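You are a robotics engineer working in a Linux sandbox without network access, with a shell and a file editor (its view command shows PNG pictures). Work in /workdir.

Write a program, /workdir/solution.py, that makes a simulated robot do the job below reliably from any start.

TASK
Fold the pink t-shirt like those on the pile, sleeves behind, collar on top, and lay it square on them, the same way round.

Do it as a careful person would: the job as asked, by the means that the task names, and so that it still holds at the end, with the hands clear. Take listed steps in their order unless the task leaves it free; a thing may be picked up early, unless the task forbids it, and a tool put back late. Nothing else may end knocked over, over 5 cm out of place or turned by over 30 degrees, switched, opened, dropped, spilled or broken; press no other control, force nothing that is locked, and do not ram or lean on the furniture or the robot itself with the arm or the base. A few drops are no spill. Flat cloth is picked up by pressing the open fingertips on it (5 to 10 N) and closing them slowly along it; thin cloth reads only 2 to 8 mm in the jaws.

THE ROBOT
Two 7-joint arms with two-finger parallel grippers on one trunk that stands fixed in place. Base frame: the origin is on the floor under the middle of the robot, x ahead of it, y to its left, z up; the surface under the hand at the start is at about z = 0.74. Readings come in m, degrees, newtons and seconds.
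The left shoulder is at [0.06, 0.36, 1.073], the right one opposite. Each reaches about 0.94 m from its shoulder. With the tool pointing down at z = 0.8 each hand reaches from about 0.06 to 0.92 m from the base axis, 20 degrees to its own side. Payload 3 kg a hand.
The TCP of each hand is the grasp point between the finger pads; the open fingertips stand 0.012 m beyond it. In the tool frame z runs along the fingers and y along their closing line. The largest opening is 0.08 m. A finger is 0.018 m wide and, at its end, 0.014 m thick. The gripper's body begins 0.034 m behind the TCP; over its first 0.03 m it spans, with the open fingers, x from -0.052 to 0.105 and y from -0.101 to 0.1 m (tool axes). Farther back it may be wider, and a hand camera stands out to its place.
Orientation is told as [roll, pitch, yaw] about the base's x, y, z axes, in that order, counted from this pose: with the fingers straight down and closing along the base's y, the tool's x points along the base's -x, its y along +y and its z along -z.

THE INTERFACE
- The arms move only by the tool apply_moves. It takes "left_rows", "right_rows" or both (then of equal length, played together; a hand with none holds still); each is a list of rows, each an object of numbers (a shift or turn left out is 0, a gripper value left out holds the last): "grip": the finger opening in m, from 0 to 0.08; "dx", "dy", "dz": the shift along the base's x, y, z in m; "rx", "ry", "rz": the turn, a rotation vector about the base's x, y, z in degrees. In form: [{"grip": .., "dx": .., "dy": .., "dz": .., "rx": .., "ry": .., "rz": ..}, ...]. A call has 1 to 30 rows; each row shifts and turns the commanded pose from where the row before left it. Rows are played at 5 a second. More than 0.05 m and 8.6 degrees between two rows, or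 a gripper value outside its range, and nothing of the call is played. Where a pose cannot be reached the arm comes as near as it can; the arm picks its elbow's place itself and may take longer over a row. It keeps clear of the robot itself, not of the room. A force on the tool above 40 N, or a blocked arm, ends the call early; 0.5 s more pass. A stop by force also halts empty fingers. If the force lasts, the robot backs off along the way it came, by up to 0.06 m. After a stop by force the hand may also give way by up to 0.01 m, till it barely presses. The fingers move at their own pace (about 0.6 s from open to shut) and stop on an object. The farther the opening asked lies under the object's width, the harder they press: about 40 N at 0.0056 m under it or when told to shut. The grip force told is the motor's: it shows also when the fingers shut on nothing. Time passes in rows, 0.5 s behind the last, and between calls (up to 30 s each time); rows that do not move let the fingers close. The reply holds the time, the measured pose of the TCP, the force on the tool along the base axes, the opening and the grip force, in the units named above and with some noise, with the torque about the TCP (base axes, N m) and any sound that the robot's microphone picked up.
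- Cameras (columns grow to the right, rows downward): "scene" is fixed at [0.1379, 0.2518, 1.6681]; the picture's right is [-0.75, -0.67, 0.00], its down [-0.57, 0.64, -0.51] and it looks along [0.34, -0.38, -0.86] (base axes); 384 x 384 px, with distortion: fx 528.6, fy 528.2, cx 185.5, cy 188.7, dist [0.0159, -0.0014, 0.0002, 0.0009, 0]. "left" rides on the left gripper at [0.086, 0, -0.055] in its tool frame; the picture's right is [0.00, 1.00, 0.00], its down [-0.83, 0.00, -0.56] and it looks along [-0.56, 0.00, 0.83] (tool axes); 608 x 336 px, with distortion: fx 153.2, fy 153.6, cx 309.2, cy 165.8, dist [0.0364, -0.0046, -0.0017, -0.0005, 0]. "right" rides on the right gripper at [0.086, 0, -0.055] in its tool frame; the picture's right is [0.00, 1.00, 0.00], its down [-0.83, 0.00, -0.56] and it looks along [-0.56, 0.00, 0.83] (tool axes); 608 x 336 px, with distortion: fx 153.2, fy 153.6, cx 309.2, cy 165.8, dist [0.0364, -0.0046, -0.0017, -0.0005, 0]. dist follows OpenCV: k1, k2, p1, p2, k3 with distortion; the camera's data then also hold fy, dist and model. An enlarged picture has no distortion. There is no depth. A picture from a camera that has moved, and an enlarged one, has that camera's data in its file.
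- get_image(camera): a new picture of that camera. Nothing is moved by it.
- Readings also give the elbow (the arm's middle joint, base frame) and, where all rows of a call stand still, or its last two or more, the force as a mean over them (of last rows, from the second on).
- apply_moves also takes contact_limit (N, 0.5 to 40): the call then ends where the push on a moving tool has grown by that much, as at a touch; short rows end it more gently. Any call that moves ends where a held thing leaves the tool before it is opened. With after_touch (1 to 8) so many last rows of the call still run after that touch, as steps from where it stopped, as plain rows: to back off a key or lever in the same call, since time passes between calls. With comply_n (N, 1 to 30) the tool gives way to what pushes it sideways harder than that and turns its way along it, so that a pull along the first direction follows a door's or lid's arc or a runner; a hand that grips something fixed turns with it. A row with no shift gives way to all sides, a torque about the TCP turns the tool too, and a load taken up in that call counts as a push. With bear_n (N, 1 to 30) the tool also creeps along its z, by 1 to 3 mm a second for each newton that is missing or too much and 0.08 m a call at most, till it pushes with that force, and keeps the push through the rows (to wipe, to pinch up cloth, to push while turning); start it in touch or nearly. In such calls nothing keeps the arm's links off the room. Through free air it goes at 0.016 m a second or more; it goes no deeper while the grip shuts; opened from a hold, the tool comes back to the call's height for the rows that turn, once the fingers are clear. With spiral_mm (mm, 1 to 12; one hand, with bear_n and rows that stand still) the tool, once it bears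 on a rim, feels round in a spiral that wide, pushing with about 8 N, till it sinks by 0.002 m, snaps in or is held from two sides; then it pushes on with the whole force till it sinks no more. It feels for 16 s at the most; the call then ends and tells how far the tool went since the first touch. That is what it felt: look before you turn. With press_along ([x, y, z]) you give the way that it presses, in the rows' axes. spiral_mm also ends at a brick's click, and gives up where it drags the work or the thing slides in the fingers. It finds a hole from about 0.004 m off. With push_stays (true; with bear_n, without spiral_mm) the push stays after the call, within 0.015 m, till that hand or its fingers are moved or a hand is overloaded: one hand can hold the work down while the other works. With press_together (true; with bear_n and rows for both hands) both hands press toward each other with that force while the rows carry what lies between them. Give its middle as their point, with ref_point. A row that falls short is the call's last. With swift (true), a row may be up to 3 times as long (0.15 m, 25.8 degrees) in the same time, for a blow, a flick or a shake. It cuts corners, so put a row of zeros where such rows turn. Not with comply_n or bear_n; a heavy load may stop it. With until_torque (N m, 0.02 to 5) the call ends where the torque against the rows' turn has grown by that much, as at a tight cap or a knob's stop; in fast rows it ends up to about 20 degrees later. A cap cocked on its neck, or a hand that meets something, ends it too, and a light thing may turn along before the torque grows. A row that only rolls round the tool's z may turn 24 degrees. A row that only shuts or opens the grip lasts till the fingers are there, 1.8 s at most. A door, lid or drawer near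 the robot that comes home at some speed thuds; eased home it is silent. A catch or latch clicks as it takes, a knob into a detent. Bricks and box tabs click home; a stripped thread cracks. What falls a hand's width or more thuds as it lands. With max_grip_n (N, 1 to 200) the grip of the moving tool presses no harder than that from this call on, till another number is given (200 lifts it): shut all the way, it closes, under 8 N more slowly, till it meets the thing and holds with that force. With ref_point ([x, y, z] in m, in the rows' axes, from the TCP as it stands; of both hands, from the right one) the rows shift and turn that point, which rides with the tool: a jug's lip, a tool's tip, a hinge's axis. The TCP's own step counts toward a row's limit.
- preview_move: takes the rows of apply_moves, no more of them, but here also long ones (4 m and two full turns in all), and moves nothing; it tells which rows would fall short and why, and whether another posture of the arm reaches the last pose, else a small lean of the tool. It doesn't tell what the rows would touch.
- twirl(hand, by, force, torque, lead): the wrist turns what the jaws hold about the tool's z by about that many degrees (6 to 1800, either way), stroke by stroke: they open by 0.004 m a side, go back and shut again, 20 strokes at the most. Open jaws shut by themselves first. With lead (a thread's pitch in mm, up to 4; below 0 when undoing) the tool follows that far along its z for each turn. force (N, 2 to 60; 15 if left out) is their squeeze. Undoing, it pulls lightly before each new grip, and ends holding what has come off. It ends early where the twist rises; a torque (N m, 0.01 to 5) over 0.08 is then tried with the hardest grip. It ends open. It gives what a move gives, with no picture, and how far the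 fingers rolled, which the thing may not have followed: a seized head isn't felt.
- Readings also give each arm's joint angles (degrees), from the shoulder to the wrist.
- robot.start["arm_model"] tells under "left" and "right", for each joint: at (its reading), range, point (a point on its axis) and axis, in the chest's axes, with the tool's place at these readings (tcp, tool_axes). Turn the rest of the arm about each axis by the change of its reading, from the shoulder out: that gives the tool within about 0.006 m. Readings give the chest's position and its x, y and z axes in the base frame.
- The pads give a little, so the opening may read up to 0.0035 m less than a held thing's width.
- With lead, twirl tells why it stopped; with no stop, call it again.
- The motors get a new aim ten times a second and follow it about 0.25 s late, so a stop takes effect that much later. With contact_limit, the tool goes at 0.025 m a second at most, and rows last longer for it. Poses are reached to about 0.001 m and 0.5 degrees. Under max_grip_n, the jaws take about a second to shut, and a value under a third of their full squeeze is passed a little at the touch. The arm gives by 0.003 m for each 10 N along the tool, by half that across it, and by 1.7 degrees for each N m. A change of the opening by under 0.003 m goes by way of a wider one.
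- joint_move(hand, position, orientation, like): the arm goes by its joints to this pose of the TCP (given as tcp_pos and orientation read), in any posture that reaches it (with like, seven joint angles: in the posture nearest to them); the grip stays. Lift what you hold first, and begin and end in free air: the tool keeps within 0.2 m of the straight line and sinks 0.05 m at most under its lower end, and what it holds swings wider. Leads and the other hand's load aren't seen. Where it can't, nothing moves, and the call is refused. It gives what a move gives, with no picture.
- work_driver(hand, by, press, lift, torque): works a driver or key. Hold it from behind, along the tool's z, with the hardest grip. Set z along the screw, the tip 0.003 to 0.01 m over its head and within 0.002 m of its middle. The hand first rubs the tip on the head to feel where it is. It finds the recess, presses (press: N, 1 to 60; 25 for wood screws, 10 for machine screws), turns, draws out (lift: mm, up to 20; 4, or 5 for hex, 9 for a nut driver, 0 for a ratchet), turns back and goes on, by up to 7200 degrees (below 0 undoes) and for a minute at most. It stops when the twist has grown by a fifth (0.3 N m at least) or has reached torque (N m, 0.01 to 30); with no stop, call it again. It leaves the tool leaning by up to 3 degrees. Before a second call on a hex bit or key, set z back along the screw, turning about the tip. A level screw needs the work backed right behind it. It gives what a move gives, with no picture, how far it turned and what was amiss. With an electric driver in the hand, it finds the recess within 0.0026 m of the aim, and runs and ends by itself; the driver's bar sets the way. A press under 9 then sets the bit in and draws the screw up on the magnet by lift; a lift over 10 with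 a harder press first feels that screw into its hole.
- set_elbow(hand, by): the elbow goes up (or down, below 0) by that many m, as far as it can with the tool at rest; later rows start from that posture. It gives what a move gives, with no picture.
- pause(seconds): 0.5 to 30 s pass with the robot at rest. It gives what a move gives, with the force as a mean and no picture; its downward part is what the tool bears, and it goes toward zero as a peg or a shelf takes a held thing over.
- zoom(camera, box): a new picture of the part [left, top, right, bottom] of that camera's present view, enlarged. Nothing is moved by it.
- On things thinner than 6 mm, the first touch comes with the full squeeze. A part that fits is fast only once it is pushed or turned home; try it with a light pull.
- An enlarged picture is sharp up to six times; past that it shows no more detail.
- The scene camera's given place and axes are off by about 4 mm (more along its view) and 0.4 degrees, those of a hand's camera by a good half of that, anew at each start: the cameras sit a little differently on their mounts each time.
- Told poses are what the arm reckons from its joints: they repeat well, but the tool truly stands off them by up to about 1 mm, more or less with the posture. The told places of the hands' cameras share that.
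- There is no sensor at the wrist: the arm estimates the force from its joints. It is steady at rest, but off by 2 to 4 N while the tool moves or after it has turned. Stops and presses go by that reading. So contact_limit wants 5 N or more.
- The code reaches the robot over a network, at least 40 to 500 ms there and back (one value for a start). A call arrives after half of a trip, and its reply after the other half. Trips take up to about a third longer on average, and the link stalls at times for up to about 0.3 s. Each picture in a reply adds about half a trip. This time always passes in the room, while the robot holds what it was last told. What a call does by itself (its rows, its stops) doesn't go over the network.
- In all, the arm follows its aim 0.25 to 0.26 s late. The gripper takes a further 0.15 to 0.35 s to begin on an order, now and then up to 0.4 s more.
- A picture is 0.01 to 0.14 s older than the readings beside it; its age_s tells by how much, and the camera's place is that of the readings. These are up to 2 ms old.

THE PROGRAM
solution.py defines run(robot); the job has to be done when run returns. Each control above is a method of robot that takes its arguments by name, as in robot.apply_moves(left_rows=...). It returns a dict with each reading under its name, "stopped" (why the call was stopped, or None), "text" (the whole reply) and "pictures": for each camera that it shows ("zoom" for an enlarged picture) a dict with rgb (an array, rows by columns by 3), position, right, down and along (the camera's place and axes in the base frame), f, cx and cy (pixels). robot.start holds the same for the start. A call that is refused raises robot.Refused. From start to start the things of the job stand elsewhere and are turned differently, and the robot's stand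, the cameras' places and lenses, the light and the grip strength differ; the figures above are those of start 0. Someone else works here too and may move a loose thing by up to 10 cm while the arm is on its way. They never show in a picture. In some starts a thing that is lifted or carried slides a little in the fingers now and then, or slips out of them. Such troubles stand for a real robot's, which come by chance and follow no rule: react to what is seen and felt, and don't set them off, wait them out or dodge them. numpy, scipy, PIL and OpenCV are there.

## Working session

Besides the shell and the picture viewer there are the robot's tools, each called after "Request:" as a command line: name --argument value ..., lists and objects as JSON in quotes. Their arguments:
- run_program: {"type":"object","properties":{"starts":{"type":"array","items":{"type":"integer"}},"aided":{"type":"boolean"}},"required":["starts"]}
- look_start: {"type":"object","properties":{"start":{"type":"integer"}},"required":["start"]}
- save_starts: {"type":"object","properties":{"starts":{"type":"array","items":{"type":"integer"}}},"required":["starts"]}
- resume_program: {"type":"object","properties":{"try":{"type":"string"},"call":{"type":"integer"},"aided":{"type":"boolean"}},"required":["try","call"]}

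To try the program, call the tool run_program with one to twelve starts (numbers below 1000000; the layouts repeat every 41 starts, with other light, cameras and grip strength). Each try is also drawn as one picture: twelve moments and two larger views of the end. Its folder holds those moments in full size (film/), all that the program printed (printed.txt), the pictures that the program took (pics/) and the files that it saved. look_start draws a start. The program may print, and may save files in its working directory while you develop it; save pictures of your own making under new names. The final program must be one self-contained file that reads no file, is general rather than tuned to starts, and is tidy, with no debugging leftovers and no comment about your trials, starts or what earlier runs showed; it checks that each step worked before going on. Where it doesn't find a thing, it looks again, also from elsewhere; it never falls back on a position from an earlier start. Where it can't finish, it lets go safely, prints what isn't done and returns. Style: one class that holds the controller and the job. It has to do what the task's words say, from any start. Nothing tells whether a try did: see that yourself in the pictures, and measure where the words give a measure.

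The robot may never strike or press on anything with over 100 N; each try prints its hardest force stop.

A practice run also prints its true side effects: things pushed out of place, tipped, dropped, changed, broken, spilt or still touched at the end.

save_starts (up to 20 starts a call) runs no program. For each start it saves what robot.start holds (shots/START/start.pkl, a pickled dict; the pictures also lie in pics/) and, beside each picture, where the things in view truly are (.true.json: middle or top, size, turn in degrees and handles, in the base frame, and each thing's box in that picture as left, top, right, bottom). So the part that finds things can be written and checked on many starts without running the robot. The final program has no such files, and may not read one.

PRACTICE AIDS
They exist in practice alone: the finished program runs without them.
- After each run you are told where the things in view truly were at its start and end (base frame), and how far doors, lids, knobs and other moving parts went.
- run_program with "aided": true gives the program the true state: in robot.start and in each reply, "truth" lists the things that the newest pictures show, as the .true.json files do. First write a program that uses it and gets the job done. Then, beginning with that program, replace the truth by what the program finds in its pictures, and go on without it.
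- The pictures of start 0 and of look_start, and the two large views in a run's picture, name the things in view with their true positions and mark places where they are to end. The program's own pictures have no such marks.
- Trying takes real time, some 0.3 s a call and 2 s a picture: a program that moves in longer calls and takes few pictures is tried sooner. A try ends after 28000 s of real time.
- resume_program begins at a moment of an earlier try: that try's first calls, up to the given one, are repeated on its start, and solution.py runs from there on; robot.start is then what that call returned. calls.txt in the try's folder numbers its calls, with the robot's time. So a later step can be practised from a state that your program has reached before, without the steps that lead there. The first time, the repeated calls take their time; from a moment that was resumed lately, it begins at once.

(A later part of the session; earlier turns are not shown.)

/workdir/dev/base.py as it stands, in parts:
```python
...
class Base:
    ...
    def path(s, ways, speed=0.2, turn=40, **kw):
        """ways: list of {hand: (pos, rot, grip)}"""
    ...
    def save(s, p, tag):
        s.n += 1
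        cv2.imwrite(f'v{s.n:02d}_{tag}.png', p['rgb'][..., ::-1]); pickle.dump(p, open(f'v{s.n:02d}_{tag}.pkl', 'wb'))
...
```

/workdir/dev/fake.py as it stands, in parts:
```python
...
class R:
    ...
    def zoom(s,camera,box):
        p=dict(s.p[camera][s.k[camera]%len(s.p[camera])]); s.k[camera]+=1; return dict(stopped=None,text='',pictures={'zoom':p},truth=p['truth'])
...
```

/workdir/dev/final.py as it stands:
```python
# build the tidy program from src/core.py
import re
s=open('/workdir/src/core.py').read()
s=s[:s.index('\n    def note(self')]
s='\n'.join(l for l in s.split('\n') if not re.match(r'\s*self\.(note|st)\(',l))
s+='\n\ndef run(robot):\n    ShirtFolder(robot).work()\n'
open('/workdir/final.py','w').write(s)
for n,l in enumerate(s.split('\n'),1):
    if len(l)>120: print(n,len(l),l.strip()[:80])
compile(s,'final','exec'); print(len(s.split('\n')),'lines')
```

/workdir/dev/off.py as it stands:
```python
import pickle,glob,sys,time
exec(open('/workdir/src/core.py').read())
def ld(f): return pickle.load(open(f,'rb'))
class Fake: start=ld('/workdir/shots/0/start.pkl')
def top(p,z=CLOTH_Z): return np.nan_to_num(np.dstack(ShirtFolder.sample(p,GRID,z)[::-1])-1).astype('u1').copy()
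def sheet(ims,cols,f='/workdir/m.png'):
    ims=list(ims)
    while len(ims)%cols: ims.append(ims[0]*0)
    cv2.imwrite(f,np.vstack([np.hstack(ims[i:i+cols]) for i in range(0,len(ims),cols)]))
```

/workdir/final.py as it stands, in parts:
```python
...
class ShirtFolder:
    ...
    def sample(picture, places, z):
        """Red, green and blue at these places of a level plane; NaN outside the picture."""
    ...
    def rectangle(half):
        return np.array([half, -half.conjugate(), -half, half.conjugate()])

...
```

```bash
cd /workdir && sed -n 830,1140p final.py
```

```text
                    for share in np.linspace(0, 1, 3 + int(abs(turn) / 15))[1:]), speed=0.12, bear_n=5)
        self.nudge(places, {"dz": 0.03}, {"dz": 0.045})
        self.up = self.up and self.up * heading(turn)
        return True

    def turn_over(self, pulls, radii, outward, rest):
        """Pull the held edge outward, swing it over on these radii, bring it down `rest` above the table and let go."""
        held = {hand: self.pose(hand) for hand in HANDS}
        start = {hand: Aim(aim.at + pull * outward, aim.z + 0.008, aim.yaw)
                 for (hand, aim), pull in zip(held.items(), pulls)}
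        if max(pulls) > 0:
            self.move(start, speed=0.12)
        self.move(*({hand: self.leaning(hand, aim.at - outward * radius * (1 - np.cos(np.pi * share)),
                                        TOUCH_Z + rest * share + 0.78 * max(radius.real, 0.05) * np.sin(np.pi * share),
                                        aim.yaw, outward * np.radians(25) * max(2 * share - 1, 0))
                     for (hand, aim), radius in zip(start.items(), radii)} for share in np.linspace(0, 1, 8)[1:]),
                  speed=0.16)
        self.check_hold()
        self.let_go(-outward)

    def plan_side_fold(self, sight, match):
        """If the shirt lies smooth on its face with a side still out, the plan for folding that in.

        It holds the collar, the Flank, the fold's Frame and how far to pull hem and sleeve outward first.
        """
        (collar, misfit), up = self.find_collar(sight, match.collar), match.collar.axis
        if sight.flower is not None or match.overlap < max(0.878, 0.815 + 8 * misfit) or misfit > 0.0135:
            return None
        # The side nearest to the robot comes last in this loop, and is the one to fold.
        for side in sorted(match.sides, key=lambda side: side * (up * heading(30)).imag):
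            flank = self.flank_of(sight, up, side)
            tips, out = np.array([flank.hem, flank.sleeve]) - collar, flank.out
            faults = (tips / up).real + 1j * (tips / out).real - [HEM_CORNER, SLEEVE_TIP]
            if (abs(faults.real) > [0.055, 0.075]).any() or (faults.imag < [-0.075, -0.09]).any():
                return None
        if len(match.sides) == 2:
            low = flank.hem - (HEM_CORNER.imag - HEM_WIDTH / 2 + 0.008) * out
            # Corners that lie a little short have slack to be pulled out, unless a sleeve droops or is tucked under.
            slack = np.maximum(-faults.imag, 0) * [1, "side" in self.lays[-1:] and faults[1].imag > -0.04]
            high = flank.sleeve - ((tips[1] / out).real + slack[1] - TOP_WIDTH / 2 + 0.007) * out
            return collar, flank, Frame(low, unit(high - low)), np.minimum(slack + 0.01, 0.045)
        along, across = ((sight.outline - collar) / up).real, ((sight.outline - collar) / out).real
        folded = (across < 0) & (along > -0.42) & (along < -0.06)
        edge, stray = self.fit_line(sight.outline[folded][np.argsort(along[folded])])
        half = ((collar - edge.at) / edge.axis * up / out).real
        if stray > 0.007 or not 0.075 < half < 0.111:
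            return None
        # A hem corner that lies nearer than it should is ruffled, and has that much slack.
        corner = (flank.hem - edge.at) / edge.axis
        slack = max(HEM_CORNER.imag + HEM_WIDTH / 2 - abs(corner.imag) - 0.014, 0)
        low = edge.at + corner.real * edge.axis + (HEM_WIDTH - 0.8 * slack) * out
        # An error of the first fold is made up for only in part, or the collar would leave the middle.
        high = collar + (TOP_WIDTH / 2 + 0.003 + 0.35 * (TOP_WIDTH / 2 - half)) * out
        return collar, flank, Frame(low, unit(high - low)), np.zeros(2)

    def fold_side(self, sight, collar, flank, fold, pulls):
        """Fold one side in, with its sleeve."""
        out = flank.out * fold.axis / flank.up
        places = np.array([self.grasp_place(sight, corner) for corner in (flank.hem, flank.sleeve)])
        # Pinching draws the whole shirt a little toward the hands, and the bend takes up cloth.
        # The sleeve is drawn toward the hem, which tucks the shoulder in.
        radii = ((places - fold.at) / out).real - 0.02 + np.array([0, 0.0075]) * fold.axis / out
        if (flank.up * heading(30)).imag > 0:
            places, radii, pulls = places[::-1], radii[::-1], pulls[::-1]

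        def need(moved):
            closing = moved(out) - moved(0j)
            return least(self.pair_room(*map(moved, places), closing),
                         self.carry_room(*map(moved, places + pulls * out), TOUCH_Z) + 0.01,
                         self.pair_room(*map(moved, places + (pulls - 2 * radii) * out), closing) + 0.02)

        self.up = fold.axis
        if not self.make_room(sight, collar + PRESSES * flank.up, need):
            self.pinch_pair(*places, out)
            self.turn_over(pulls, radii, out, 0.015)

    def fit_box(self, sight, axis):
        """Frame and size of the rectangle round a folded shirt whose sides run roughly along the axis."""
        local = (sight.outline - sight.points.mean()) / axis
        beside = abs(local.real) < np.ptp(local.real) / 2 - 0.045
        sides = [local[beside & (sign * local.imag > 0)] for sign in (1, -1)]
        axis *= unit(sum(self.fit_line(side[np.argsort(side.real)])[0].axis for side in sides))
        local = sight.outline / axis
        low, high = (complex(*np.percentile([local.real, local.imag], share, axis=1)) for share in (2, 98))
        return Frame((low + high) / 2 * axis, axis), high - low

    def fold_across(self, sight, strip, size):
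        """Fold the strip's upper half onto the lower one, away from the robot, which brings the collar on top."""
        local = (sight.points - strip.at) / strip.axis
        chest = local[abs(local.real - size.real / 2 + 0.065) < 0.02].imag
        middle, half = (chest.max() + chest.min()) / 2, np.ptp(chest) / 2 - 0.019
        threads = [local.real[abs(local.imag - middle - across) < 0.008] for across in (-half, half, -0.055, 0.055)]
        corners = np.array([threads[0].max(), threads[1].max()]) - 0.026 + 1j * (middle + np.array([-half, half]))
        # The fold follows the weave, which lies a little askew.
        skew = (threads[3].max() + threads[3].min() - threads[2].max() - threads[2].min()) / 0.22
        creases = size.real / 2 - PACKET_LENGTH + np.clip(1.5 * skew, -0.057, 0.057) * (corners.imag - middle)
        radii = corners.real - creases
        places, pulls = strip.at + corners * strip.axis, np.array([0, 0.04, 0.08, 0.12])

        def rooms(moved):
            """The room for each of the distances by which the held strip could first be pulled nearer."""
            stages = [[[moved(place) for place in places + (pull - share * radii) * strip.axis]
                       for share in (0, 1, 2.1)] for pull in pulls]
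            return np.array([least(self.carry_room(*start, TOUCH_Z), self.pair_room(*crease),
                                   self.carry_room(*end, TOUCH_Z), 0.03) for start, crease, end in stages])

        if self.make_room(sight, strip.at + (0.235 + PRESSES) * strip.axis,
                          lambda moved: least(self.pair_room(*map(moved, places)), rooms(moved).max(axis=0)), 2e-4):
            return
        self.pinch_pair(*places, strip.axis, 0.046)
        self.halved, self.up = True, -strip.axis
        pull = pulls[np.argmax(rooms(lambda place: place))]
        self.turn_over((pull, pull), radii, strip.axis, 0.022)

    # ------------------------------------------------------------------ stacking

    def over_pile(self, span, offset, height, lean=0):
        """The Bar across the pile, this far ahead of its middle, or as near to that as the left hand reaches."""
        at, axis = self.pile
        middles = at + offset * axis + np.arange(0, 0.25, 0.002) * unit(SHOULDER[LEFT] - at)
        lefts = middles + 0.5j * span * axis
        reached = self.spare_reach(LEFT, lefts, PILE_Z + height, unit(lefts - SHOULDER[LEFT])) > -0.007
        return Bar(middles[np.argmax(reached)], PILE_Z + height, bearing(1j * axis, 90), span,
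                   tilt=np.radians(lean) * axis)

    def slide_pile(self, shift, covered=False):
        """Press on the middle of the pile with the right hand and slide it."""
        # Level fingertips catch on the bare pile, whereas one corner of them would ruffle the shirt that covers it.
        if covered:
            aim, force = Aim(self.pile.at, PILE_Z + 0.02, bearing(shift, 90, 180), 0j, 0.08), 27
        else:
            aim, force = Aim(self.pile.at, PILE_Z + 0.014, 45, np.radians(15) + 0j, 0.0), 12
        self.move(*({RIGHT: aim._replace(z=aim.z + height)} for height in (0.11, 0.03, 0.02)))
        self.move({RIGHT: aim}, contact_limit=7)
        for push in (force / 2, force):
            self.nudge([RIGHT], {}, {}, {}, {}, bear_n=push, press_along=DOWN)
        start = self.pose(RIGHT)
        with suppress(Setback):
            self.move({RIGHT: start._replace(at=start.at + shift)}, speed=0.08, bear_n=force, press_along=DOWN)
        self.pile = self.pile._replace(at=self.pile.at + self.pose(RIGHT).at - start.at)
        self.nudge([RIGHT], {"dz": 0.03}, {"dz": 0.045})

    def pile_astray(self):
        """The shift that takes a pile that was drawn nearer back to its place; 0 if it stands there."""
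        shift = (self.pile_home or self.pile.at) - self.pile.at
        return shift if abs(shift) > 0.025 else 0

    def stack(self, sight, packet, size):
        """Lift the folded shirt by its fold and lay it on the pile, collar first. True if it then lies well."""
        corners = packet.at + self.rectangle(size / 2 - 0.014 - 0.022j)[1:3] * packet.axis
        presses = packet.at + self.rectangle(size / 2 - 0.04 - 0.03j) * packet.axis
        # A pile whose far left corner is beyond the left hand's reach is drawn nearer for the time.
        out = self.pile.at + PILE_HALF * self.pile.axis - SHOULDER[LEFT]
        shift = (0.89 * unit(out) - out) * (abs(out) > 0.925)
        if self.make_room(sight, presses, lambda moved: least(self.pair_room(*map(moved, corners)),
                                                              self.off_pile(moved(packet.at) - shift) - 0.14), 2e-4):
            return False
        if shift:
            self.pile_home = self.pile_home or self.pile.at
            self.slide_pile(shift)
            return False
        self.pinch_pair(*corners, opening=0.05)
        start, length = self.bar(), size.real - 0.032
        self.carry(*(start._replace(at=start.at + 0.6 * length * (1 - np.cos(angle)) * packet.axis,
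                                    z=start.z + length * np.sin(angle)) for angle in np.radians([20, 40, 60])),
                   start._replace(at=start.at + 0.4 * length * packet.axis, z=PILE_Z + length + 0.06), speed=0.15)
        self.check_hold()
        # Close to the robot the fingers lean backward, and draw the shirt along as they leave it.
        far = size.real / 2 - np.interp(self.pile.at.real, [0.41, 0.52], [0.004, 0.011])
        self.carry(self.over_pile(start.span, far + 0.04, length + 0.06), speed=0.15)
        self.check_hold()
        pile = self.find_pile(self.photograph(RIGHT, WHOLE_VIEW))
        if pile and abs(pile.at - self.pile.at) + 0.1 * abs(pile.axis - self.pile.axis) > 0.025:
            self.pile = pile
        slope = [(length + 0.04, length + 0.005, 0), (length, length - 0.008, 0), (0.08, 0.08, 15), (0.03, 0.042, 25),
                 (0, 0.03, 25)]
        self.carry(*(self.over_pile(start.span, far - length + back, height, lean)
                     for back, height, lean in slope), speed=0.1)
        self.check_hold()
        self.let_go(-self.pile.axis, 0.03)
        return self.finish()

    def inspect(self):
        """Look straight down on the pile. Returns the Sight of it all and the Frame of the shirt on top, if any."""
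        self.move({LEFT: self.viewpoint(0.17),
                   RIGHT: Aim(self.pile.at, 1.18, bearing(1j * self.pile.axis, 90), grip=0.08)})
        self.unwind()
        picture = self.photograph(RIGHT)
        sight = self.find_shirt(picture, PILE_Z + 0.016)
        if sight is None:
            raise Setback("the pile is not to be seen")
        return sight, self.find_stacked(picture)

    def misfit_on_pile(self, sight, packet):
        """By how much the shirt strays from the pile's size, edges and direction."""
        if packet is None:
            return np.inf
        local = (sight.outline - self.pile.at) / self.pile.axis
        edges = np.sort([[local.real, local.imag], [-local.real, -local.imag]])[..., -8]
        overhang = edges - [PILE_HALF.real, PILE_HALF.imag]
        collar = (packet.at + 0.115 * packet.axis - self.pile.at) / self.pile.axis
        error = max(overhang.max(), overhang.sum(axis=0).max() - 0.006, abs(packet.at - self.pile.at) - 0.008,
                    abs(collar.imag) - 0.007, 0.11 * abs(packet.axis - self.pile.axis))
        return error

    def finish(self):
        """Check the shirt on the pile and put a pile that was moved back. A shirt that lies badly is taken off."""
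        sight, packet = self.inspect()
        time_left = TIME_LIMIT - self.state["t"]
        # While there is ample time to begin anew, only a shirt well within the tolerance is left lying.
        square = self.misfit_on_pile(sight, packet) < np.interp(time_left, [600, 1100], [0.024, 0.021])
        for _ in range(3):
            if self.pile_astray() and (square or time_left < 300):
                offset = packet.at - self.pile.at if packet else 0
                self.slide_pile(self.pile_astray() + 0.01 * unit(self.pile_astray()), covered=True)
                sight, packet = self.inspect()
                if packet:
                    self.pile = self.pile._replace(at=packet.at - offset)
                square = self.misfit_on_pile(sight, packet) < 0.024
        if not square and time_left >= 300:
            place = self.pile.at + 0.05 * unit(sight.points.mean() - self.pile.at)
            self.pinch({RIGHT: place}, {RIGHT: bearing(1j * self.pile.axis, 90)}, 0.06, PILE_Z - TABLE_Z + 0.002)
            self.up = None
            raise Setback("the shirt did not lie square on the pile")
        if not square:
            print("The shirt is on the pile, but does not lie square on it.")
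        if self.pile_astray():
            print("The pile is not back in its place.")
        return True

    # ------------------------------------------------------------------ the job

    def step(self):
        """Look at the shirt and do what it needs next. True once it lies on the pile."""
        sight = self.survey(PACKET_Z if self.halved else CLOTH_Z)
        if sight is None:
            if not self.halved:
                raise Setback("the shirt is not to be seen")
            return self.finish()
        if self.setbacks % 4 == 3:
            return self.open_out(sight)
        if self.up:
            box, size = self.fit_box(sight, self.up)
            fill = len(sight.points) * CELL ** 2 / (size.real * size.imag)
            if self.halved and size.real > 0.44:
                self.halved, box = False, box._replace(axis=-box.axis)
            if fill > (0.8 if self.halved else 0.85) and 0.178 < size.imag < 0.236:
                self.up = box.axis
                if self.halved and -0.02 < size.real - PACKET_LENGTH < 0.023 and (sight.flower or not self.setbacks):
                    return self.stack(sight, box, size)
                if size.real > 0.44 and not self.halved:
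                    return self.fold_across(sight, box, size)
        match = self.match_shirt(sight)
        pleated = len(match.sides) == 2 and self.lays[-1:] != ["hem"] and len(sight.points) * CELL ** 2 < SMOOTH_AREA
        # Sliding the shirt into place for a fold ruffles it a little, which is no reason to begin anew.
        if self.up and self.slides:
            match, pleated = match._replace(overlap=match.overlap + 0.022), False
        self.up, self.halved = None, False
        plan = None if pleated else self.plan_side_fold(sight, match)
        return self.fold_side(sight, *plan) if plan else self.spread(sight, match)

    def put_down(self, hands):
        """Bring what these hands hold to the middle of the table."""
        middle = self.middle() + 0.05
        self.move({hand: self.pose(hand)._replace(z=max(self.pose(hand).z, TABLE_Z + 0.25)) for hand in HANDS})
        if len(hands) == 2:
            bar = Bar(middle, TABLE_Z + 0.5, 85, min(self.bar().span, 0.3))
            self.carry(bar, bar._replace(z=TABLE_Z + 0.11))
        else:
            way = {hand: Aim(middle + (0.03j if hand in hands else 0.26j) * side, TABLE_Z + 0.56, -90 * side)
                   for hand, side in SIDE.items()}
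            self.move(way, {hand: way[hand]._replace(z=TABLE_Z + 0.11) for hand in hands})

    def let_go_safely(self):
        """Put down whatever the hands hold, open them and raise them."""
        laden = [hand for hand in HANDS if self.holds(hand) and self.pose(hand).z > PILE_Z]
        for hand in HANDS:
            with suppress(self.robot.Refused):
                if self.elbow_aside(hand):
                    self.state = self.robot.set_elbow(hand=hand, by=0.15)
        with suppress(Setback, self.robot.Refused):
            if laden:
                self.put_down(laden)
        for rows in ([{"dz": 0.02}], [{"grip": 0.03}], [{"dz": 0.04}, {"dz": 0.04, "grip": 0.06}]):
            with suppress(Setback, self.robot.Refused):
                self.nudge(HANDS, *rows)

    def work(self):
        trouble = "the shirt would not fold neatly"
        while self.state["t"] < TIME_LIMIT and self.setbacks < 9:
            try:
                if self.step():
                    return
                self.setbacks = 0
            except (Setback, self.robot.Refused) as setback:
                trouble, self.setbacks = setback, self.setbacks + 1
                self.let_go_safely()
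        print("The shirt is not folded and stacked:", trouble)
        if self.pile_home and self.pile_astray():
            with suppress(Setback, self.robot.Refused):
                self.survey()
                self.slide_pile(self.pile_astray())
            self.let_go_safely()


def run(robot):
    ShirtFolder(robot).work()
```

```bash
cd /workdir && cat dev/e31.py | head -40; cat dev/final.py; sed -n 1036,1052p src/core.py; sed -n 1086,1100p src/core.py
```

```text
# per first packet: path, packet size on table, truth on pile: length fold->neck, hem corners relative to the neck, extents
exec(open('/workdir/dev/off.py').read())
R={}
for d in sys.argv[1:]:
    fs=sorted(glob.glob(d+'/*check_stack*pkl'))
    if not fs: continue
    lay=''; strip=pk=0j
    for l in open(d+'/log.txt'):
        w=l.split()
        if '] take' in l: lay=w[4]
        if '] box' in l:
            sz=complex(w[6])
            if sz.real>.4: strip=sz
            else: pk=sz
        if '] stack' in l: break
    p=ld(fs[0]); T=p['truth']; t=[t for t in T if t['name']=='pink t-shirt'][0]; P=max([t for t in T if t['name'].startswith('folded')],key=lambda t:t['centre'][2])
    c=complex(*P['centre'][:2]); ax=heading(P['yaw']+90); L=lambda q:(complex(*q[:2])-c)/ax
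    C=np.array([L(q) for q in t['corners']]); C=C[np.argsort(np.angle(C))]; n=L(t['neck']); oc=np.array([L(q) for q in t['own_corners']])
    hem=np.sort(oc.real)[-2:]
    fold=(C[0]+C[3])/2
    row=np.array([strip.real,pk.real,pk.imag,fold.real,n.real,(n-fold).real,*(hem-n.real),(n-(C[1]+C[2])/2).imag,abs((n-(C[1]+C[2])/2).imag),(C[2]-C[1]).imag,(C[3]-C[0]).imag,t['top_z']-.8])*1000
    R.setdefault('side' if lay=='side' else 'hem',[]).append(row)
    print(d[5:].replace('start','').ljust(8),lay[:4].ljust(4),' '.join(f'{x:4.0f}' for x in row), t.get('size'), t.get('lies_open'))
print('              strip pkL  pkW fold neck  len hem1 hem2 noff |noff| topW foldW top')
for k,r in R.items(): print(k.ljust(10),len(r),' '.join(f'{x:4.0f}' for x in np.mean(r,0))); print(' '*13,' '.join(f'{x:4.0f}' for x in np.std(r,0)))
print(t); print(P)
# build the tidy program from src/core.py
import re
s=open('/workdir/src/core.py').read()
s=s[:s.index('\n    def note(self')]
s='\n'.join(l for l in s.split('\n') if not re.match(r'\s*self\.(note|st)\(',l))
s+='\n\ndef run(robot):\n    ShirtFolder(robot).work()\n'
open('/workdir/final.py','w').write(s)
for n,l in enumerate(s.split('\n'),1):
    if len(l)>120: print(n,len(l),l.strip()[:80])
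compile(s,'final','exec'); print(len(s.split('\n')),'lines')
            raise Setback("the pile is not to be seen")
        return sight, self.find_stacked(picture)

    def misfit_on_pile(self, sight, packet):
        """By how much the shirt strays from the pile's size, edges and direction."""
        if packet is None:
            return np.inf
        local = (sight.outline - self.pile.at) / self.pile.axis
        edges = np.sort([[local.real, local.imag], [-local.real, -local.imag]])[..., -8]
        overhang = edges - [PILE_HALF.real, PILE_HALF.imag]
        collar = (packet.at + 0.115 * packet.axis - self.pile.at) / self.pile.axis
        error = max(overhang.max(), overhang.sum(axis=0).max() - 0.006, abs(packet.at - self.pile.at) - 0.008,
                    abs(collar.imag) - 0.007, 0.11 * abs(packet.axis - self.pile.axis))
        self.note("stack", error, (packet.at - self.pile.at) / self.pile.axis, float(bearing(packet.axis / self.pile.axis)), overhang.T.ravel())
        return error

    def finish(self):
        if self.setbacks % 4 == 3:
            return self.open_out(sight)
        if self.up:
            box, size = self.fit_box(sight, self.up)
            fill = len(sight.points) * CELL ** 2 / (size.real * size.imag)
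            self.note("box", box.at, float(bearing(box.axis)), size, fill, sight.flower and (sight.flower - box.at) / box.axis)
            if self.halved and size.real > 0.44:
                self.halved, box = False, box._replace(axis=-box.axis)
            if fill > (0.8 if self.halved else 0.85) and 0.178 < size.imag < 0.236:
                self.up = box.axis
                if self.halved and -0.02 < size.real - PACKET_LENGTH < 0.023 and (sight.flower or not self.setbacks):
                    return self.stack(sight, box, size)
                if size.real > 0.44 and not self.halved:
                    return self.fold_across(sight, box, size)
        match = self.match_shirt(sight)
```

```bash
cd /workdir && for d in runs/05[3-6]_*; do echo -n "$d: "; grep -E "box|strip|packet|err" $d/printed.txt | cut -c1-110 | tr '\n' '|' | cut -c1-330; echo; done | head -50
```

```text
runs/053_start453: 
runs/054_start416: 
runs/055_start492: 
runs/055_start494: 
runs/055_start495: 
runs/055_start498: 
runs/055_start500: 
runs/055_start504: 
runs/055_start506: 
runs/055_start508: 
runs/055_start510: 
runs/055_start511: 
runs/055_start516: 
runs/055_start517: 
runs/056_start536: 
runs/056_start537: 
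runs/056_start539: 
runs/056_start541: 
runs/056_start544: 
runs/056_start546: 
runs/056_start547: 
runs/056_start551: 
runs/056_start552: 
runs/056_start555: 
runs/056_start557: 
runs/056_start561: 
```

```bash
cd /workdir && python - <<'E'
import glob
rows=[]
for d in sorted(glob.glob('runs/04[5-9]_*')+glob.glob('runs/05[0-6]_*')):
    try: L=open(d+'/log.txt').read().split('\n')
    except Exception: continue
    lay='';strip=pk=0j;f1=f2=0
    for l in L:
        w=l.split()
        try:
            if '] take' in l: lay=w[w.index('take')+1]
            if '] box' in l:
                i=w.index('box'); sz=complex(w[i+3])
                if sz.real>.4: strip,f1=sz,float(w[i+4])
                else: pk,f2=sz,float(w[i+4])
            if '] stack' in l:
                rows.append((strip.imag,f1,pk.imag,f2,float(w[w.index('stack')+1]),lay,d[5:])); break
        except Exception as e: pass
for r in sorted(rows): print('%.3f %.2f  %.3f %.2f  err %.3f %s %s'%r)
E
```

```text
0.189 0.96  0.193 0.93  err 0.015 side 051_start466
0.191 0.96  0.192 0.93  err 0.008 corners 055_start506
0.192 0.95  0.196 0.90  err 0.013 side 050_start438
0.192 0.96  0.199 0.89  err 0.015 side 056_start555
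0.193 0.92  0.197 0.89  err 0.009 side 056_start561
0.194 0.93  0.198 0.91  err 0.010 side 055_start494
0.194 0.94  0.204 0.88  err 0.017 side 055_start508
0.195 0.93  0.214 0.89  err 0.019 side 055_start516
0.195 0.94  0.198 0.90  err 0.006 side 056_start552
0.198 0.92  0.204 0.92  err 0.025 side 055_start511
0.198 0.93  0.202 0.86  err 0.009 hem 051_start468
0.198 0.95  0.206 0.89  err 0.009 side 050_start419
0.199 0.92  0.207 0.91  err 0.010 corners 050_start432
0.199 0.93  0.206 0.89  err 0.015 side 050_start411
0.199 0.93  0.210 0.93  err 0.017 side 055_start517
0.199 0.93  0.202 0.86  err 0.008 hem 051_start463
0.199 0.94  0.202 0.91  err 0.019 hem 051_start470
0.199 0.95  0.204 0.91  err 0.025 side 050_start423
0.200 0.92  0.204 0.89  err 0.009 hem 051_start456
0.200 0.92  0.203 0.94  err 0.006 side 050_start421
0.200 0.93  0.218 0.91  err 0.020 side 055_start495
0.200 0.93  0.217 0.86  err 0.012 hem 051_start474
0.200 0.95  0.204 0.89  err 0.010 side 056_start551
0.202 0.91  0.208 0.88  err 0.016 side 051_start454
0.202 0.92  0.209 0.89  err 0.005 side 056_start547
0.202 0.92  0.202 0.94  err 0.007 side 056_start557
0.202 0.93  0.206 0.85  err 0.024 side 055_start498
0.202 0.94  0.210 0.89  err 0.015 side 056_start537
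0.202 0.94  0.211 0.86  err 0.009 side 050_start414
0.202 0.94  0.215 0.87  err 0.011 side 056_start541
0.203 0.91  0.207 0.85  err 0.019 hem 051_start457
0.203 0.94  0.211 0.90  err 0.010 side 050_start415
0.204 0.92  0.220 0.89  err 0.029 side 055_start500
0.204 0.94  0.206 0.86  err 0.007 side 055_start504
0.205 0.92  0.205 0.90  err 0.006 hem 051_start477
0.205 0.93  0.210 0.91  err 0.012 side 050_start420
0.207 0.92  0.208 0.90  err 0.008 side 050_start425
0.209 0.92  0.221 0.85  err 0.023 side 050_start416
0.209 0.92  0.213 0.91  err 0.020 side 055_start510
0.210 0.92  0.215 0.87  err 0.012 side 056_start546
0.211 0.92  0.214 0.89  err 0.014 side 050_start417
0.211 0.93  0.213 0.87  err 0.020 side 055_start492
0.212 0.90  0.222 0.83  err 0.076 side 051_start451
0.219 0.89  0.218 0.87  err 0.010 side 056_start539
0.220 0.90  0.229 0.83  err 0.030 hem 056_start544
0.222 0.88  0.228 0.85  err 0.016 hem 056_start536
```

```bash
cd /workdir && python - <<'E'
s=open('src/core.py').read()
s=s.replace("0.178 < size.imag < 0.236","0.178 < size.imag < 0.224")
open('src/core.py','w').write(s)
f=open('dev/final.py').read()
if 'return error' not in f:
    f=f.replace("s+='\\n\\ndef run","""s=s.replace("        error = max(overhang.max()","        return max(overhang.max()").replace("                    abs(collar.imag) - 0.007","                   abs(collar.imag) - 0.007").replace("        return error\\n","")
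s+='\\n\\ndef run""")
    open('dev/final.py','w').write(f)
E
cp src/core.py src/core_057.py; python dev/final.py && cp final.py solution.py && grep -n -A12 "def misfit_on_pile" solution.py && tail -8 solution.py && python -m pyflakes solution.py 2>&1 | head; d=runs/032_start24; timeout 300 python dev/fake.py $d/v03*r.pkl $d/v{01,04,06,08,10,12,14,16}*l.pkl 2>&1 | tail -8
```

```text
1136 lines
1023:    def misfit_on_pile(self, sight, packet):
1024-        """By how much the shirt strays from the pile's size, edges and direction."""
1025-        if packet is None:
1026-            return np.inf
1027-        local = (sight.outline - self.pile.at) / self.pile.axis
1028-        edges = np.sort([[local.real, local.imag], [-local.real, -local.imag]])[..., -8]
1029-        overhang = edges - [PILE_HALF.real, PILE_HALF.imag]
1030-        collar = (packet.at + 0.115 * packet.axis - self.pile.at) / self.pile.axis
1031-        return max(overhang.max(), overhang.sum(axis=0).max() - 0.006, abs(packet.at - self.pile.at) - 0.008,
1032-                   abs(collar.imag) - 0.007, 0.11 * abs(packet.axis - self.pile.axis))
1033-
1034-    def finish(self):
1035-        """Check the shirt on the pile and put a pile that was moved back. A shirt that lies badly is taken off."""
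            with suppress(Setback, self.robot.Refused):
                self.survey()
                self.slide_pile(self.pile_astray())
            self.let_go_safely()


def run(robot):
    ShirtFolder(robot).work()
python3.13: No module named pyflakes
cut: log.txt: No such file or directory
```

Request:
run_program --starts '[29,30,31,32,33,34,35,36,37,38,39,40]'

```text
start 29: the program ran to its end; ended at 234 s after 83 calls; force stops 0; side effects: none; picture: runs/057_start29/film.png
truly, at the start (base frame, m): pink t-shirt middle [0.591, 0.03, 0.765], its own corners (two of the hem, then the upper outer ends) [[0.512, -0.005, 0.742], [0.602, -0.001, 0.754], [0.53, 0.112, 0.741], [0.606, -0.043, 0.741]], the middle of its top edge [0.616, 0.137, 0.743], 19% lying open; folded pink t-shirt middle [0.547, -0.386, 0.792], turned -60.0 degrees; folded pink t-shirt middle [0.553, -0.391, 0.771], turned -59.0 degrees; folded pink t-shirt middle [0.555, -0.383, 0.75], turned -62.0 degrees
truly, at the end (base frame, m): pink t-shirt middle [0.536, -0.39, 0.815], its own corners (two of the hem, then the upper outer ends) [[0.618, -0.299, 0.814], [0.596, -0.372, 0.815], [0.564, -0.329, 0.818], [0.541, -0.345, 0.807]], the middle of its top edge [0.638, -0.318, 0.806], 28% lying open; folded pink t-shirt middle [0.547, -0.386, 0.792], turned -60.0 degrees; folded pink t-shirt middle [0.553, -0.391, 0.771], turned -59.0 degrees; folded pink t-shirt middle [0.555, -0.383, 0.75], turned -62.0 degrees

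start 30: the program ran to its end; ended at 401 s after 154 calls; force stops 0; side effects: none; picture: runs/057_start30/film.png
truly, at the start (base frame, m): pink t-shirt middle [0.644, 0.127, 0.765], its own corners (two of the hem, then the upper outer ends) [[0.559, 0.137, 0.742], [0.638, 0.095, 0.754], [0.634, 0.229, 0.741], [0.62, 0.057, 0.741]], the middle of its top edge [0.721, 0.206, 0.743], 19% lying open; folded pink t-shirt middle [0.738, -0.237, 0.792], turned -94.0 degrees; folded pink t-shirt middle [0.74, -0.246, 0.771], turned -93.0 degrees; folded pink t-shirt middle [0.745, -0.243, 0.75], turned -96.0 degrees
truly, at the end (base frame, m): pink t-shirt middle [0.744, -0.231, 0.815], its own corners (two of the hem, then the upper outer ends) [[0.812, -0.216, 0.811], [0.797, -0.251, 0.816], [0.755, -0.275, 0.817], [0.806, -0.189, 0.815]], the middle of its top edge [0.875, -0.243, 0.784], 28% lying open; folded pink t-shirt middle [0.741, -0.237, 0.792], turned -95.0 degrees; folded pink t-shirt middle [0.748, -0.251, 0.771], turned -93.0 degrees; folded pink t-shirt middle [0.754, -0.247, 0.75], turned -96.0 degrees

start 31: the program ran to its end; ended at 224 s after 91 calls; force stops 0; side effects: none; picture: runs/057_start31/film.png
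truly, at the start (base frame, m): pink t-shirt middle [0.597, -0.088, 0.765], its own corners (two of the hem, then the upper outer ends) [[0.512, -0.099, 0.742], [0.599, -0.121, 0.754], [0.563, 0.008, 0.741], [0.59, -0.163, 0.741]], the middle of its top edge [0.653, 0.006, 0.743], 19% lying open; folded pink t-shirt middle [0.681, -0.331, 0.792], turned -65.0 degrees; folded pink t-shirt middle [0.687, -0.336, 0.771], turned -64.0 degrees; folded pink t-shirt middle [0.69, -0.328, 0.75], turned -67.0 degrees
truly, at the end (base frame, m): pink t-shirt middle [0.674, -0.337, 0.816], its own corners (two of the hem, then the upper outer ends) [[0.744, -0.276, 0.811], [0.778, -0.367, 0.816], [0.722, -0.303, 0.817], [0.676, -0.253, 0.818]], the middle of its top edge [0.777, -0.275, 0.804], 29% lying open; folded pink t-shirt middle [0.681, -0.331, 0.792], turned -65.0 degrees; folded pink t-shirt middle [0.687, -0.336, 0.771], turned -64.0 degrees; folded pink t-shirt middle [0.69, -0.328, 0.75], turned -67.0 degrees

start 32: the program ran to its end; ended at 1257 s after 495 calls; force stops 0; side effects: none; picture: runs/057_start32/film.png
truly, at the start (base frame, m): pink t-shirt middle [0.458, -0.028, 0.765], its own corners (two of the hem, then the upper outer ends) [[0.377, 0.002, 0.742], [0.445, -0.058, 0.754], [0.471, 0.074, 0.741], [0.418, -0.091, 0.741]], the middle of its top edge [0.55, 0.032, 0.743], 19% lying open; folded pink t-shirt middle [0.555, -0.438, 0.792], turned -114.0 degrees; folded pink t-shirt middle [0.554, -0.444, 0.771], turned -113.0 degrees; folded pink t-shirt middle [0.562, -0.439, 0.75], turned -116.0 degrees
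truly, at the end (base frame, m): pink t-shirt middle [0.547, -0.452, 0.815], its own corners (two of the hem, then the upper outer ends) [[0.613, -0.486, 0.808], [0.61, -0.542, 0.819], [0.522, -0.488, 0.811], [0.6, -0.444, 0.811]], the middle of its top edge [0.654, -0.526, 0.801], 29% lying open; folded pink t-shirt middle [0.557, -0.44, 0.792], turned -115.0 degrees; folded pink t-shirt middle [0.556, -0.446, 0.771], turned -114.0 degrees; folded pink t-shirt middle [0.564, -0.441, 0.75], turned -116.0 degrees

start 33: the program ran to its end; ended at 200 s after 82 calls; force stops 0; side effects: none; picture: runs/057_start33/film.png
truly, at the start (base frame, m): pink t-shirt middle [0.556, -0.029, 0.765], its own corners (two of the hem, then the upper outer ends) [[0.471, -0.038, 0.742], [0.557, -0.062, 0.754], [0.524, 0.068, 0.741], [0.548, -0.103, 0.741]], the middle of its top edge [0.614, 0.064, 0.743], 19% lying open; folded pink t-shirt middle [0.597, -0.377, 0.792], turned -83.0 degrees; folded pink t-shirt middle [0.604, -0.378, 0.771], turned -82.0 degrees; folded pink t-shirt middle [0.609, -0.373, 0.75], turned -85.0 degrees
truly, at the end (base frame, m): pink t-shirt middle [0.582, -0.382, 0.816], its own corners (two of the hem, then the upper outer ends) [[0.666, -0.324, 0.806], [0.653, -0.447, 0.818], [0.654, -0.351, 0.816], [0.577, -0.303, 0.815]], the middle of its top edge [0.709, -0.356, 0.804], 30% lying open; folded pink t-shirt middle [0.597, -0.377, 0.792], turned -83.0 degrees; folded pink t-shirt middle [0.604, -0.378, 0.771], turned -82.0 degrees; folded pink t-shirt middle [0.609, -0.373, 0.75], turned -85.0 degrees

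start 34: the program ran to its end; ended at 247 s after 106 calls; force stops 0; side effects: none; picture: runs/057_start34/film.png
truly, at the start (base frame, m): pink t-shirt middle [0.578, 0.062, 0.765], its own corners (two of the hem, then the upper outer ends) [[0.492, 0.06, 0.742], [0.576, 0.029, 0.754], [0.554, 0.161, 0.741], [0.563, -0.012, 0.741]], the middle of its top edge [0.643, 0.15, 0.743], 19% lying open; folded pink t-shirt middle [0.614, -0.162, 0.792], turned -98.0 degrees; folded pink t-shirt middle [0.615, -0.174, 0.771], turned -97.0 degrees; folded pink t-shirt middle [0.621, -0.171, 0.75], turned -99.0 degrees
truly, at the end (base frame, m): pink t-shirt middle [0.602, -0.169, 0.813], its own corners (two of the hem, then the upper outer ends) [[0.677, -0.124, 0.815], [0.668, -0.22, 0.811], [0.687, -0.19, 0.803], [0.631, -0.104, 0.819]], the middle of its top edge [0.738, -0.173, 0.8], 31% lying open; folded pink t-shirt middle [0.614, -0.162, 0.792], turned -98.0 degrees; folded pink t-shirt middle [0.615, -0.174, 0.771], turned -97.0 degrees; folded pink t-shirt middle [0.621, -0.171, 0.75], turned -99.0 degrees

start 35: the program ran to its end; ended at 218 s after 90 calls; force stops 0; side effects: none; picture: runs/057_start35/film.png
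truly, at the start (base frame, m): pink t-shirt middle [0.482, 0.042, 0.765], its own corners (two of the hem, then the upper outer ends) [[0.397, 0.024, 0.742], [0.486, 0.01, 0.754], [0.44, 0.135, 0.741], [0.481, -0.033, 0.741]], the middle of its top edge [0.529, 0.141, 0.743], 19% lying open; folded pink t-shirt middle [0.471, -0.27, 0.792], turned -106.0 degrees; folded pink t-shirt middle [0.472, -0.283, 0.771], turned -105.0 degrees; folded pink t-shirt middle [0.478, -0.277, 0.75], turned -107.0 degrees
truly, at the end (base frame, m): pink t-shirt middle [0.47, -0.27, 0.814], its own corners (two of the hem, then the upper outer ends) [[0.59, -0.285, 0.816], [0.545, -0.34, 0.81], [0.53, -0.247, 0.818], [0.459, -0.205, 0.814]], the middle of its top edge [0.594, -0.291, 0.817], 29% lying open; folded pink t-shirt middle [0.47, -0.269, 0.792], turned -106.0 degrees; folded pink t-shirt middle [0.471, -0.283, 0.771], turned -105.0 degrees; folded pink t-shirt middle [0.478, -0.277, 0.75], turned -107.0 degrees

start 36: the program ran to its end; ended at 199 s after 84 calls; force stops 0; side effects: none; picture: runs/057_start36/film.png
truly, at the start (base frame, m): pink t-shirt middle [0.451, 0.086, 0.765], its own corners (two of the hem, then the upper outer ends) [[0.368, 0.11, 0.742], [0.44, 0.055, 0.754], [0.458, 0.188, 0.741], [0.415, 0.02, 0.741]], the middle of its top edge [0.54, 0.151, 0.743], 19% lying open; folded pink t-shirt middle [0.508, -0.303, 0.792], turned -76.0 degrees; folded pink t-shirt middle [0.515, -0.304, 0.771], turned -75.0 degrees; folded pink t-shirt middle [0.519, -0.297, 0.75], turned -78.0 degrees
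truly, at the end (base frame, m): pink t-shirt middle [0.495, -0.312, 0.815], its own corners (two of the hem, then the upper outer ends) [[0.562, -0.221, 0.807], [0.584, -0.338, 0.813], [0.548, -0.272, 0.826], [0.502, -0.227, 0.817]], the middle of its top edge [0.621, -0.283, 0.804], 30% lying open; folded pink t-shirt middle [0.508, -0.303, 0.792], turned -76.0 degrees; folded pink t-shirt middle [0.515, -0.304, 0.771], turned -75.0 degrees; folded pink t-shirt middle [0.519, -0.297, 0.75], turned -78.0 degrees

start 37: the program ran to its end; ended at 206 s after 83 calls; force stops 0; side effects: none; picture: runs/057_start37/film.png
truly, at the start (base frame, m): pink t-shirt middle [0.525, -0.069, 0.765], its own corners (two of the hem, then the upper outer ends) [[0.44, -0.054, 0.742], [0.518, -0.101, 0.754], [0.521, 0.033, 0.741], [0.497, -0.138, 0.741]], the middle of its top edge [0.606, 0.006, 0.743], 19% lying open; folded pink t-shirt middle [0.468, -0.472, 0.792], turned -90.0 degrees; folded pink t-shirt middle [0.474, -0.477, 0.771], turned -88.0 degrees; folded pink t-shirt middle [0.476, -0.473, 0.75], turned -91.0 degrees
truly, at the end (base frame, m): pink t-shirt middle [0.461, -0.478, 0.815], its own corners (two of the hem, then the upper outer ends) [[0.537, -0.453, 0.828], [0.547, -0.539, 0.82], [0.531, -0.466, 0.815], [0.499, -0.423, 0.811]], the middle of its top edge [0.581, -0.473, 0.805], 29% lying open; folded pink t-shirt middle [0.468, -0.472, 0.792], turned -90.0 degrees; folded pink t-shirt middle [0.474, -0.477, 0.771], turned -88.0 degrees; folded pink t-shirt middle [0.476, -0.473, 0.75], turned -91.0 degrees

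start 38: the program ran to its end; ended at 197 s after 82 calls; force stops 0; side effects: none; picture: runs/057_start38/film.png
truly, at the start (base frame, m): pink t-shirt middle [0.581, 0.053, 0.765], its own corners (two of the hem, then the upper outer ends) [[0.495, 0.056, 0.742], [0.577, 0.02, 0.754], [0.563, 0.154, 0.741], [0.562, -0.019, 0.741]], the middle of its top edge [0.651, 0.138, 0.743], 19% lying open; folded pink t-shirt middle [0.614, -0.248, 0.792], turned -107.0 degrees; folded pink t-shirt middle [0.615, -0.26, 0.771], turned -106.0 degrees; folded pink t-shirt middle [0.622, -0.254, 0.75], turned -109.0 degrees
truly, at the end (base frame, m): pink t-shirt middle [0.612, -0.248, 0.815], its own corners (two of the hem, then the upper outer ends) [[0.717, -0.258, 0.813], [0.668, -0.321, 0.819], [0.661, -0.316, 0.816], [0.668, -0.275, 0.814]], the middle of its top edge [0.732, -0.267, 0.803], 30% lying open; folded pink t-shirt middle [0.614, -0.248, 0.792], turned -107.0 degrees; folded pink t-shirt middle [0.615, -0.26, 0.771], turned -106.0 degrees; folded pink t-shirt middle [0.622, -0.254, 0.75], turned -109.0 degrees

start 39: the program ran to its end; ended at 394 s after 154 calls; force stops 0; side effects: none; picture: runs/057_start39/film.png
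truly, at the start (base frame, m): pink t-shirt middle [0.447, 0.016, 0.765], its own corners (two of the hem, then the upper outer ends) [[0.363, 0.034, 0.742], [0.438, -0.016, 0.754], [0.447, 0.118, 0.741], [0.416, -0.052, 0.741]], the middle of its top edge [0.531, 0.087, 0.743], 19% lying open; folded pink t-shirt middle [0.491, -0.261, 0.792], turned -110.0 degrees; folded pink t-shirt middle [0.491, -0.271, 0.771], turned -109.0 degrees; folded pink t-shirt middle [0.498, -0.265, 0.75], turned -111.0 degrees
truly, at the end (base frame, m): pink t-shirt middle [0.485, -0.264, 0.815], its own corners (two of the hem, then the upper outer ends) [[0.595, -0.27, 0.816], [0.539, -0.327, 0.812], [0.528, -0.235, 0.83], [0.528, -0.197, 0.815]], the middle of its top edge [0.599, -0.322, 0.797], 28% lying open; folded pink t-shirt middle [0.49, -0.26, 0.792], turned -110.0 degrees; folded pink t-shirt middle [0.491, -0.271, 0.771], turned -109.0 degrees; folded pink t-shirt middle [0.498, -0.265, 0.75], turned -111.0 degrees

start 40: the program ran to its end; ended at 206 s after 91 calls; force stops 0; side effects: none; picture: runs/057_start40/film.png
truly, at the start (base frame, m): pink t-shirt middle [0.652, 0.056, 0.765], its own corners (two of the hem, then the upper outer ends) [[0.572, 0.087, 0.742], [0.638, 0.026, 0.754], [0.668, 0.157, 0.741], [0.61, -0.006, 0.741]], the middle of its top edge [0.746, 0.112, 0.743], 19% lying open; folded pink t-shirt middle [0.696, -0.308, 0.792], turned -82.0 degrees; folded pink t-shirt middle [0.702, -0.309, 0.771], turned -81.0 degrees; folded pink t-shirt middle [0.707, -0.302, 0.75], turned -83.0 degrees
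truly, at the end (base frame, m): pink t-shirt middle [0.679, -0.298, 0.816], its own corners (two of the hem, then the upper outer ends) [[0.774, -0.285, 0.808], [0.764, -0.341, 0.81], [0.708, -0.239, 0.828], [0.659, -0.252, 0.813]], the middle of its top edge [0.807, -0.264, 0.804], 28% lying open; folded pink t-shirt middle [0.696, -0.308, 0.792], turned -82.0 degrees; folded pink t-shirt middle [0.702, -0.309, 0.771], turned -81.0 degrees; folded pink t-shirt middle [0.707, -0.302, 0.75], turned -83.0 degrees
```

```bash
cd /workdir && ls runs/057_start29 runs/057_start29/film; ls runs/057_start29/pics | tail -5; for s in $(seq 29 40); do echo "$s: $(cat runs/057_start$s/printed.txt)"; done; cat runs/057_start29/pics/$(ls runs/057_start29/pics | grep json | tail -1)
cat > dev/end57.py <<'E'
import numpy as np
D={29:([0.536,-0.39],[[0.618,-0.299,0.814],[0.596,-0.372,0.815],[0.564,-0.329,0.818],[0.541,-0.345,0.807]],[0.638,-0.318,0.806],[0.547,-0.386],-60),
30:([0.744,-0.231],[[0.812,-0.216,0.811],[0.797,-0.251,0.816],[0.755,-0.275,0.817],[0.806,-0.189,0.815]],[0.875,-0.243,0.784],[0.741,-0.237],-95),
31:([0.674,-0.337],[[0.744,-0.276,0.811],[0.778,-0.367,0.816],[0.722,-0.303,0.817],[0.676,-0.253,0.818]],[0.777,-0.275,0.804],[0.681,-0.331],-65),
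32:([0.547,-0.452],[[0.613,-0.486,0.808],[0.61,-0.542,0.819],[0.522,-0.488,0.811],[0.6,-0.444,0.811]],[0.654,-0.526,0.801],[0.557,-0.44],-115),
33:([0.582,-0.382],[[0.666,-0.324,0.806],[0.653,-0.447,0.818],[0.654,-0.351,0.816],[0.577,-0.303,0.815]],[0.709,-0.356,0.804],[0.597,-0.377],-83),
34:([0.602,-0.169],[[0.677,-0.124,0.815],[0.668,-0.22,0.811],[0.687,-0.19,0.803],[0.631,-0.104,0.819]],[0.738,-0.173,0.8],[0.614,-0.162],-98),
35:([0.47,-0.27],[[0.59,-0.285,0.816],[0.545,-0.34,0.81],[0.53,-0.247,0.818],[0.459,-0.205,0.814]],[0.594,-0.291,0.817],[0.47,-0.269],-106),
36:([0.495,-0.312],[[0.562,-0.221,0.807],[0.584,-0.338,0.813],[0.548,-0.272,0.826],[0.502,-0.227,0.817]],[0.621,-0.283,0.804],[0.508,-0.303],-76),
37:([0.461,-0.478],[[0.537,-0.453,0.828],[0.547,-0.539,0.82],[0.531,-0.466,0.815],[0.499,-0.423,0.811]],[0.581,-0.473,0.805],[0.468,-0.472],-90),
38:([0.612,-0.248],[[0.717,-0.258,0.813],[0.668,-0.321,0.819],[0.661,-0.316,0.816],[0.668,-0.275,0.814]],[0.732,-0.267,0.803],[0.614,-0.248],-107),
39:([0.485,-0.264],[[0.595,-0.27,0.816],[0.539,-0.327,0.812],[0.528,-0.235,0.83],[0.528,-0.197,0.815]],[0.599,-0.322,0.797],[0.49,-0.26],-110),
40:([0.679,-0.298],[[0.774,-0.285,0.808],[0.764,-0.341,0.81],[0.708,-0.239,0.828],[0.659,-0.252,0.813]],[0.807,-0.264,0.804],[0.696,-0.308],-82)}
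if __name__=='__main__':
  for s,(m,oc,n,p,t) in D.items():
    ax=np.exp(1j*np.radians(t+90)); L=lambda q:(complex(*q[:2])-complex(*p))/ax*1000
    f=lambda z:'(%4.0f,%4.0f)'%(z.real,z.imag)
    print(s,'mid',f(L(m)),'neck',f(L(n)),n[2],'corners',*[f(L(q)) for q in oc])
E
python dev/end57.py
```

```text
runs/057_start29:
calls.txt
film
film.png
pics
printed.txt
solution.py

runs/057_start29/film:
00_0s.png
01_23s.png
02_38s.png
03_58s.png
04_75s.png
05_98s.png
06_111s.png
07_134s.png
08_150s.png
09_182s.png
10_206s.png
11_234s.png
094_zoom.png
102_zoom.json
102_zoom.png
110_zoom.json
110_zoom.png
29: 
30: 
31: 
32: 
33: 
34: 
35: 
36: 
37: 
38: 
39: 
40: 
{"position": [0.5924, -0.4626, 1.2339], "right": [-0.8573, -0.5149, 0.0008], "down": [-0.4244, 0.7073, 0.5654], "along": [-0.2918, 0.4843, -0.8248], "f": 246.2, "cx": 303.7, "cy": 255.6, "age_s": 0.033}29 mid ( -12,   2) neck ( 113,  13) 0.806 corners ( 105,  40) (  49, -12) (  43,  41) (  15,  39)
30 mid (   2,   6) neck ( 134,   6) 0.784 corners (  69,  27) (  57,  -9) (  17, -37) (  61,  53)
31 mid (  -9,  -2) neck ( 111,  10) 0.804 corners (  80,  23) (  73, -74) (  49,   8) (  28,  73)
32 mid (  -4, -15) neck ( 124, -37) 0.801 corners (  70, -18) (  91, -70) ( -11, -58) (  41,  15)
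33 mid ( -15,  -3) neck ( 114,   7) 0.804 corners (  75,  44) (  47, -76) (  60,  19) ( -11,  76)
34 mid ( -11,  -9) neck ( 124,   6) 0.8 corners (  57,  46) (  62, -50) (  76, -18) (   9,  60)
35 mid (   0,  -1) neck ( 125,  13) 0.817 corners ( 120,  18) (  92, -48) (  52,  38) ( -28,  58)
36 mid ( -15,  -6) neck ( 114,  -8) 0.804 corners (  72,  67) (  65, -52) (  46,  20) (  13,  75)
37 mid (  -7,  -6) neck ( 113,  -1) 0.805 corners (  69,  19) (  79, -67) (  63,   6) (  31,  49)
38 mid (  -2,  -1) neck ( 118,  16) 0.803 corners ( 101,  21) (  73, -54) (  65, -51) (  60, -10)
39 mid (  -3,  -5) neck ( 124, -21) 0.797 corners ( 102,  27) (  69, -46) (  27,  36) (  14,  72)
40 mid ( -15,  12) neck ( 116,  28) 0.804 corners (  80,  12) (  63, -42) (  21,  67) ( -29,  61)
```

```bash
cd /workdir && cat > dev/sheet57.py <<'E'
import sys,glob,json,numpy as np,cv2
sys.path.insert(0,'/workdir/dev'); sys.path.insert(0,'/workdir')
from end57 import D
from final import ShirtFolder as S
from PIL import Image
tiles=[]
for s,(m,oc,n,p,t) in D.items():
    f=sorted(glob.glob(f'runs/057_start{s}/pics/*zoom.png'))[-1]
    pic={k:(np.array(v) if isinstance(v,list) else v) for k,v in json.load(open(f[:-3]+'json')).items()}
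    pic['rgb']=np.array(Image.open(f).convert('RGB'))
    ax=np.exp(1j*np.radians(t+90)); g=(200-np.arange(400))*0.00085
    loc=g[:,None]+1j*g
    im=np.nan_to_num(np.moveaxis(S.sample(pic,complex(*p)+loc*ax,0.815),0,-1)).clip(0,255).astype('u1').copy()
    px=lambda z:(int(round(200-z.imag/0.00085)),int(round(200-z.real/0.00085)))
    cv2.rectangle(im,px(.122+.1075j),px(-.122-.1075j),(0,255,0),1)
    cv2.rectangle(im,px(.147+.1325j),px(-.147-.1325j),(255,255,0),1)
    cv2.circle(im,px((complex(*n[:2])-complex(*p))/ax),3,(0,0,255),-1)
    cv2.putText(im,str(s),(4,18),0,.6,(255,255,255),2)
    tiles.append(im)
Image.fromarray(np.vstack([np.hstack(tiles[i:i+4]) for i in (0,4,8)])).save('/tmp/sheet57.png')
E
python dev/sheet57.py
```

```text
(no output)
```

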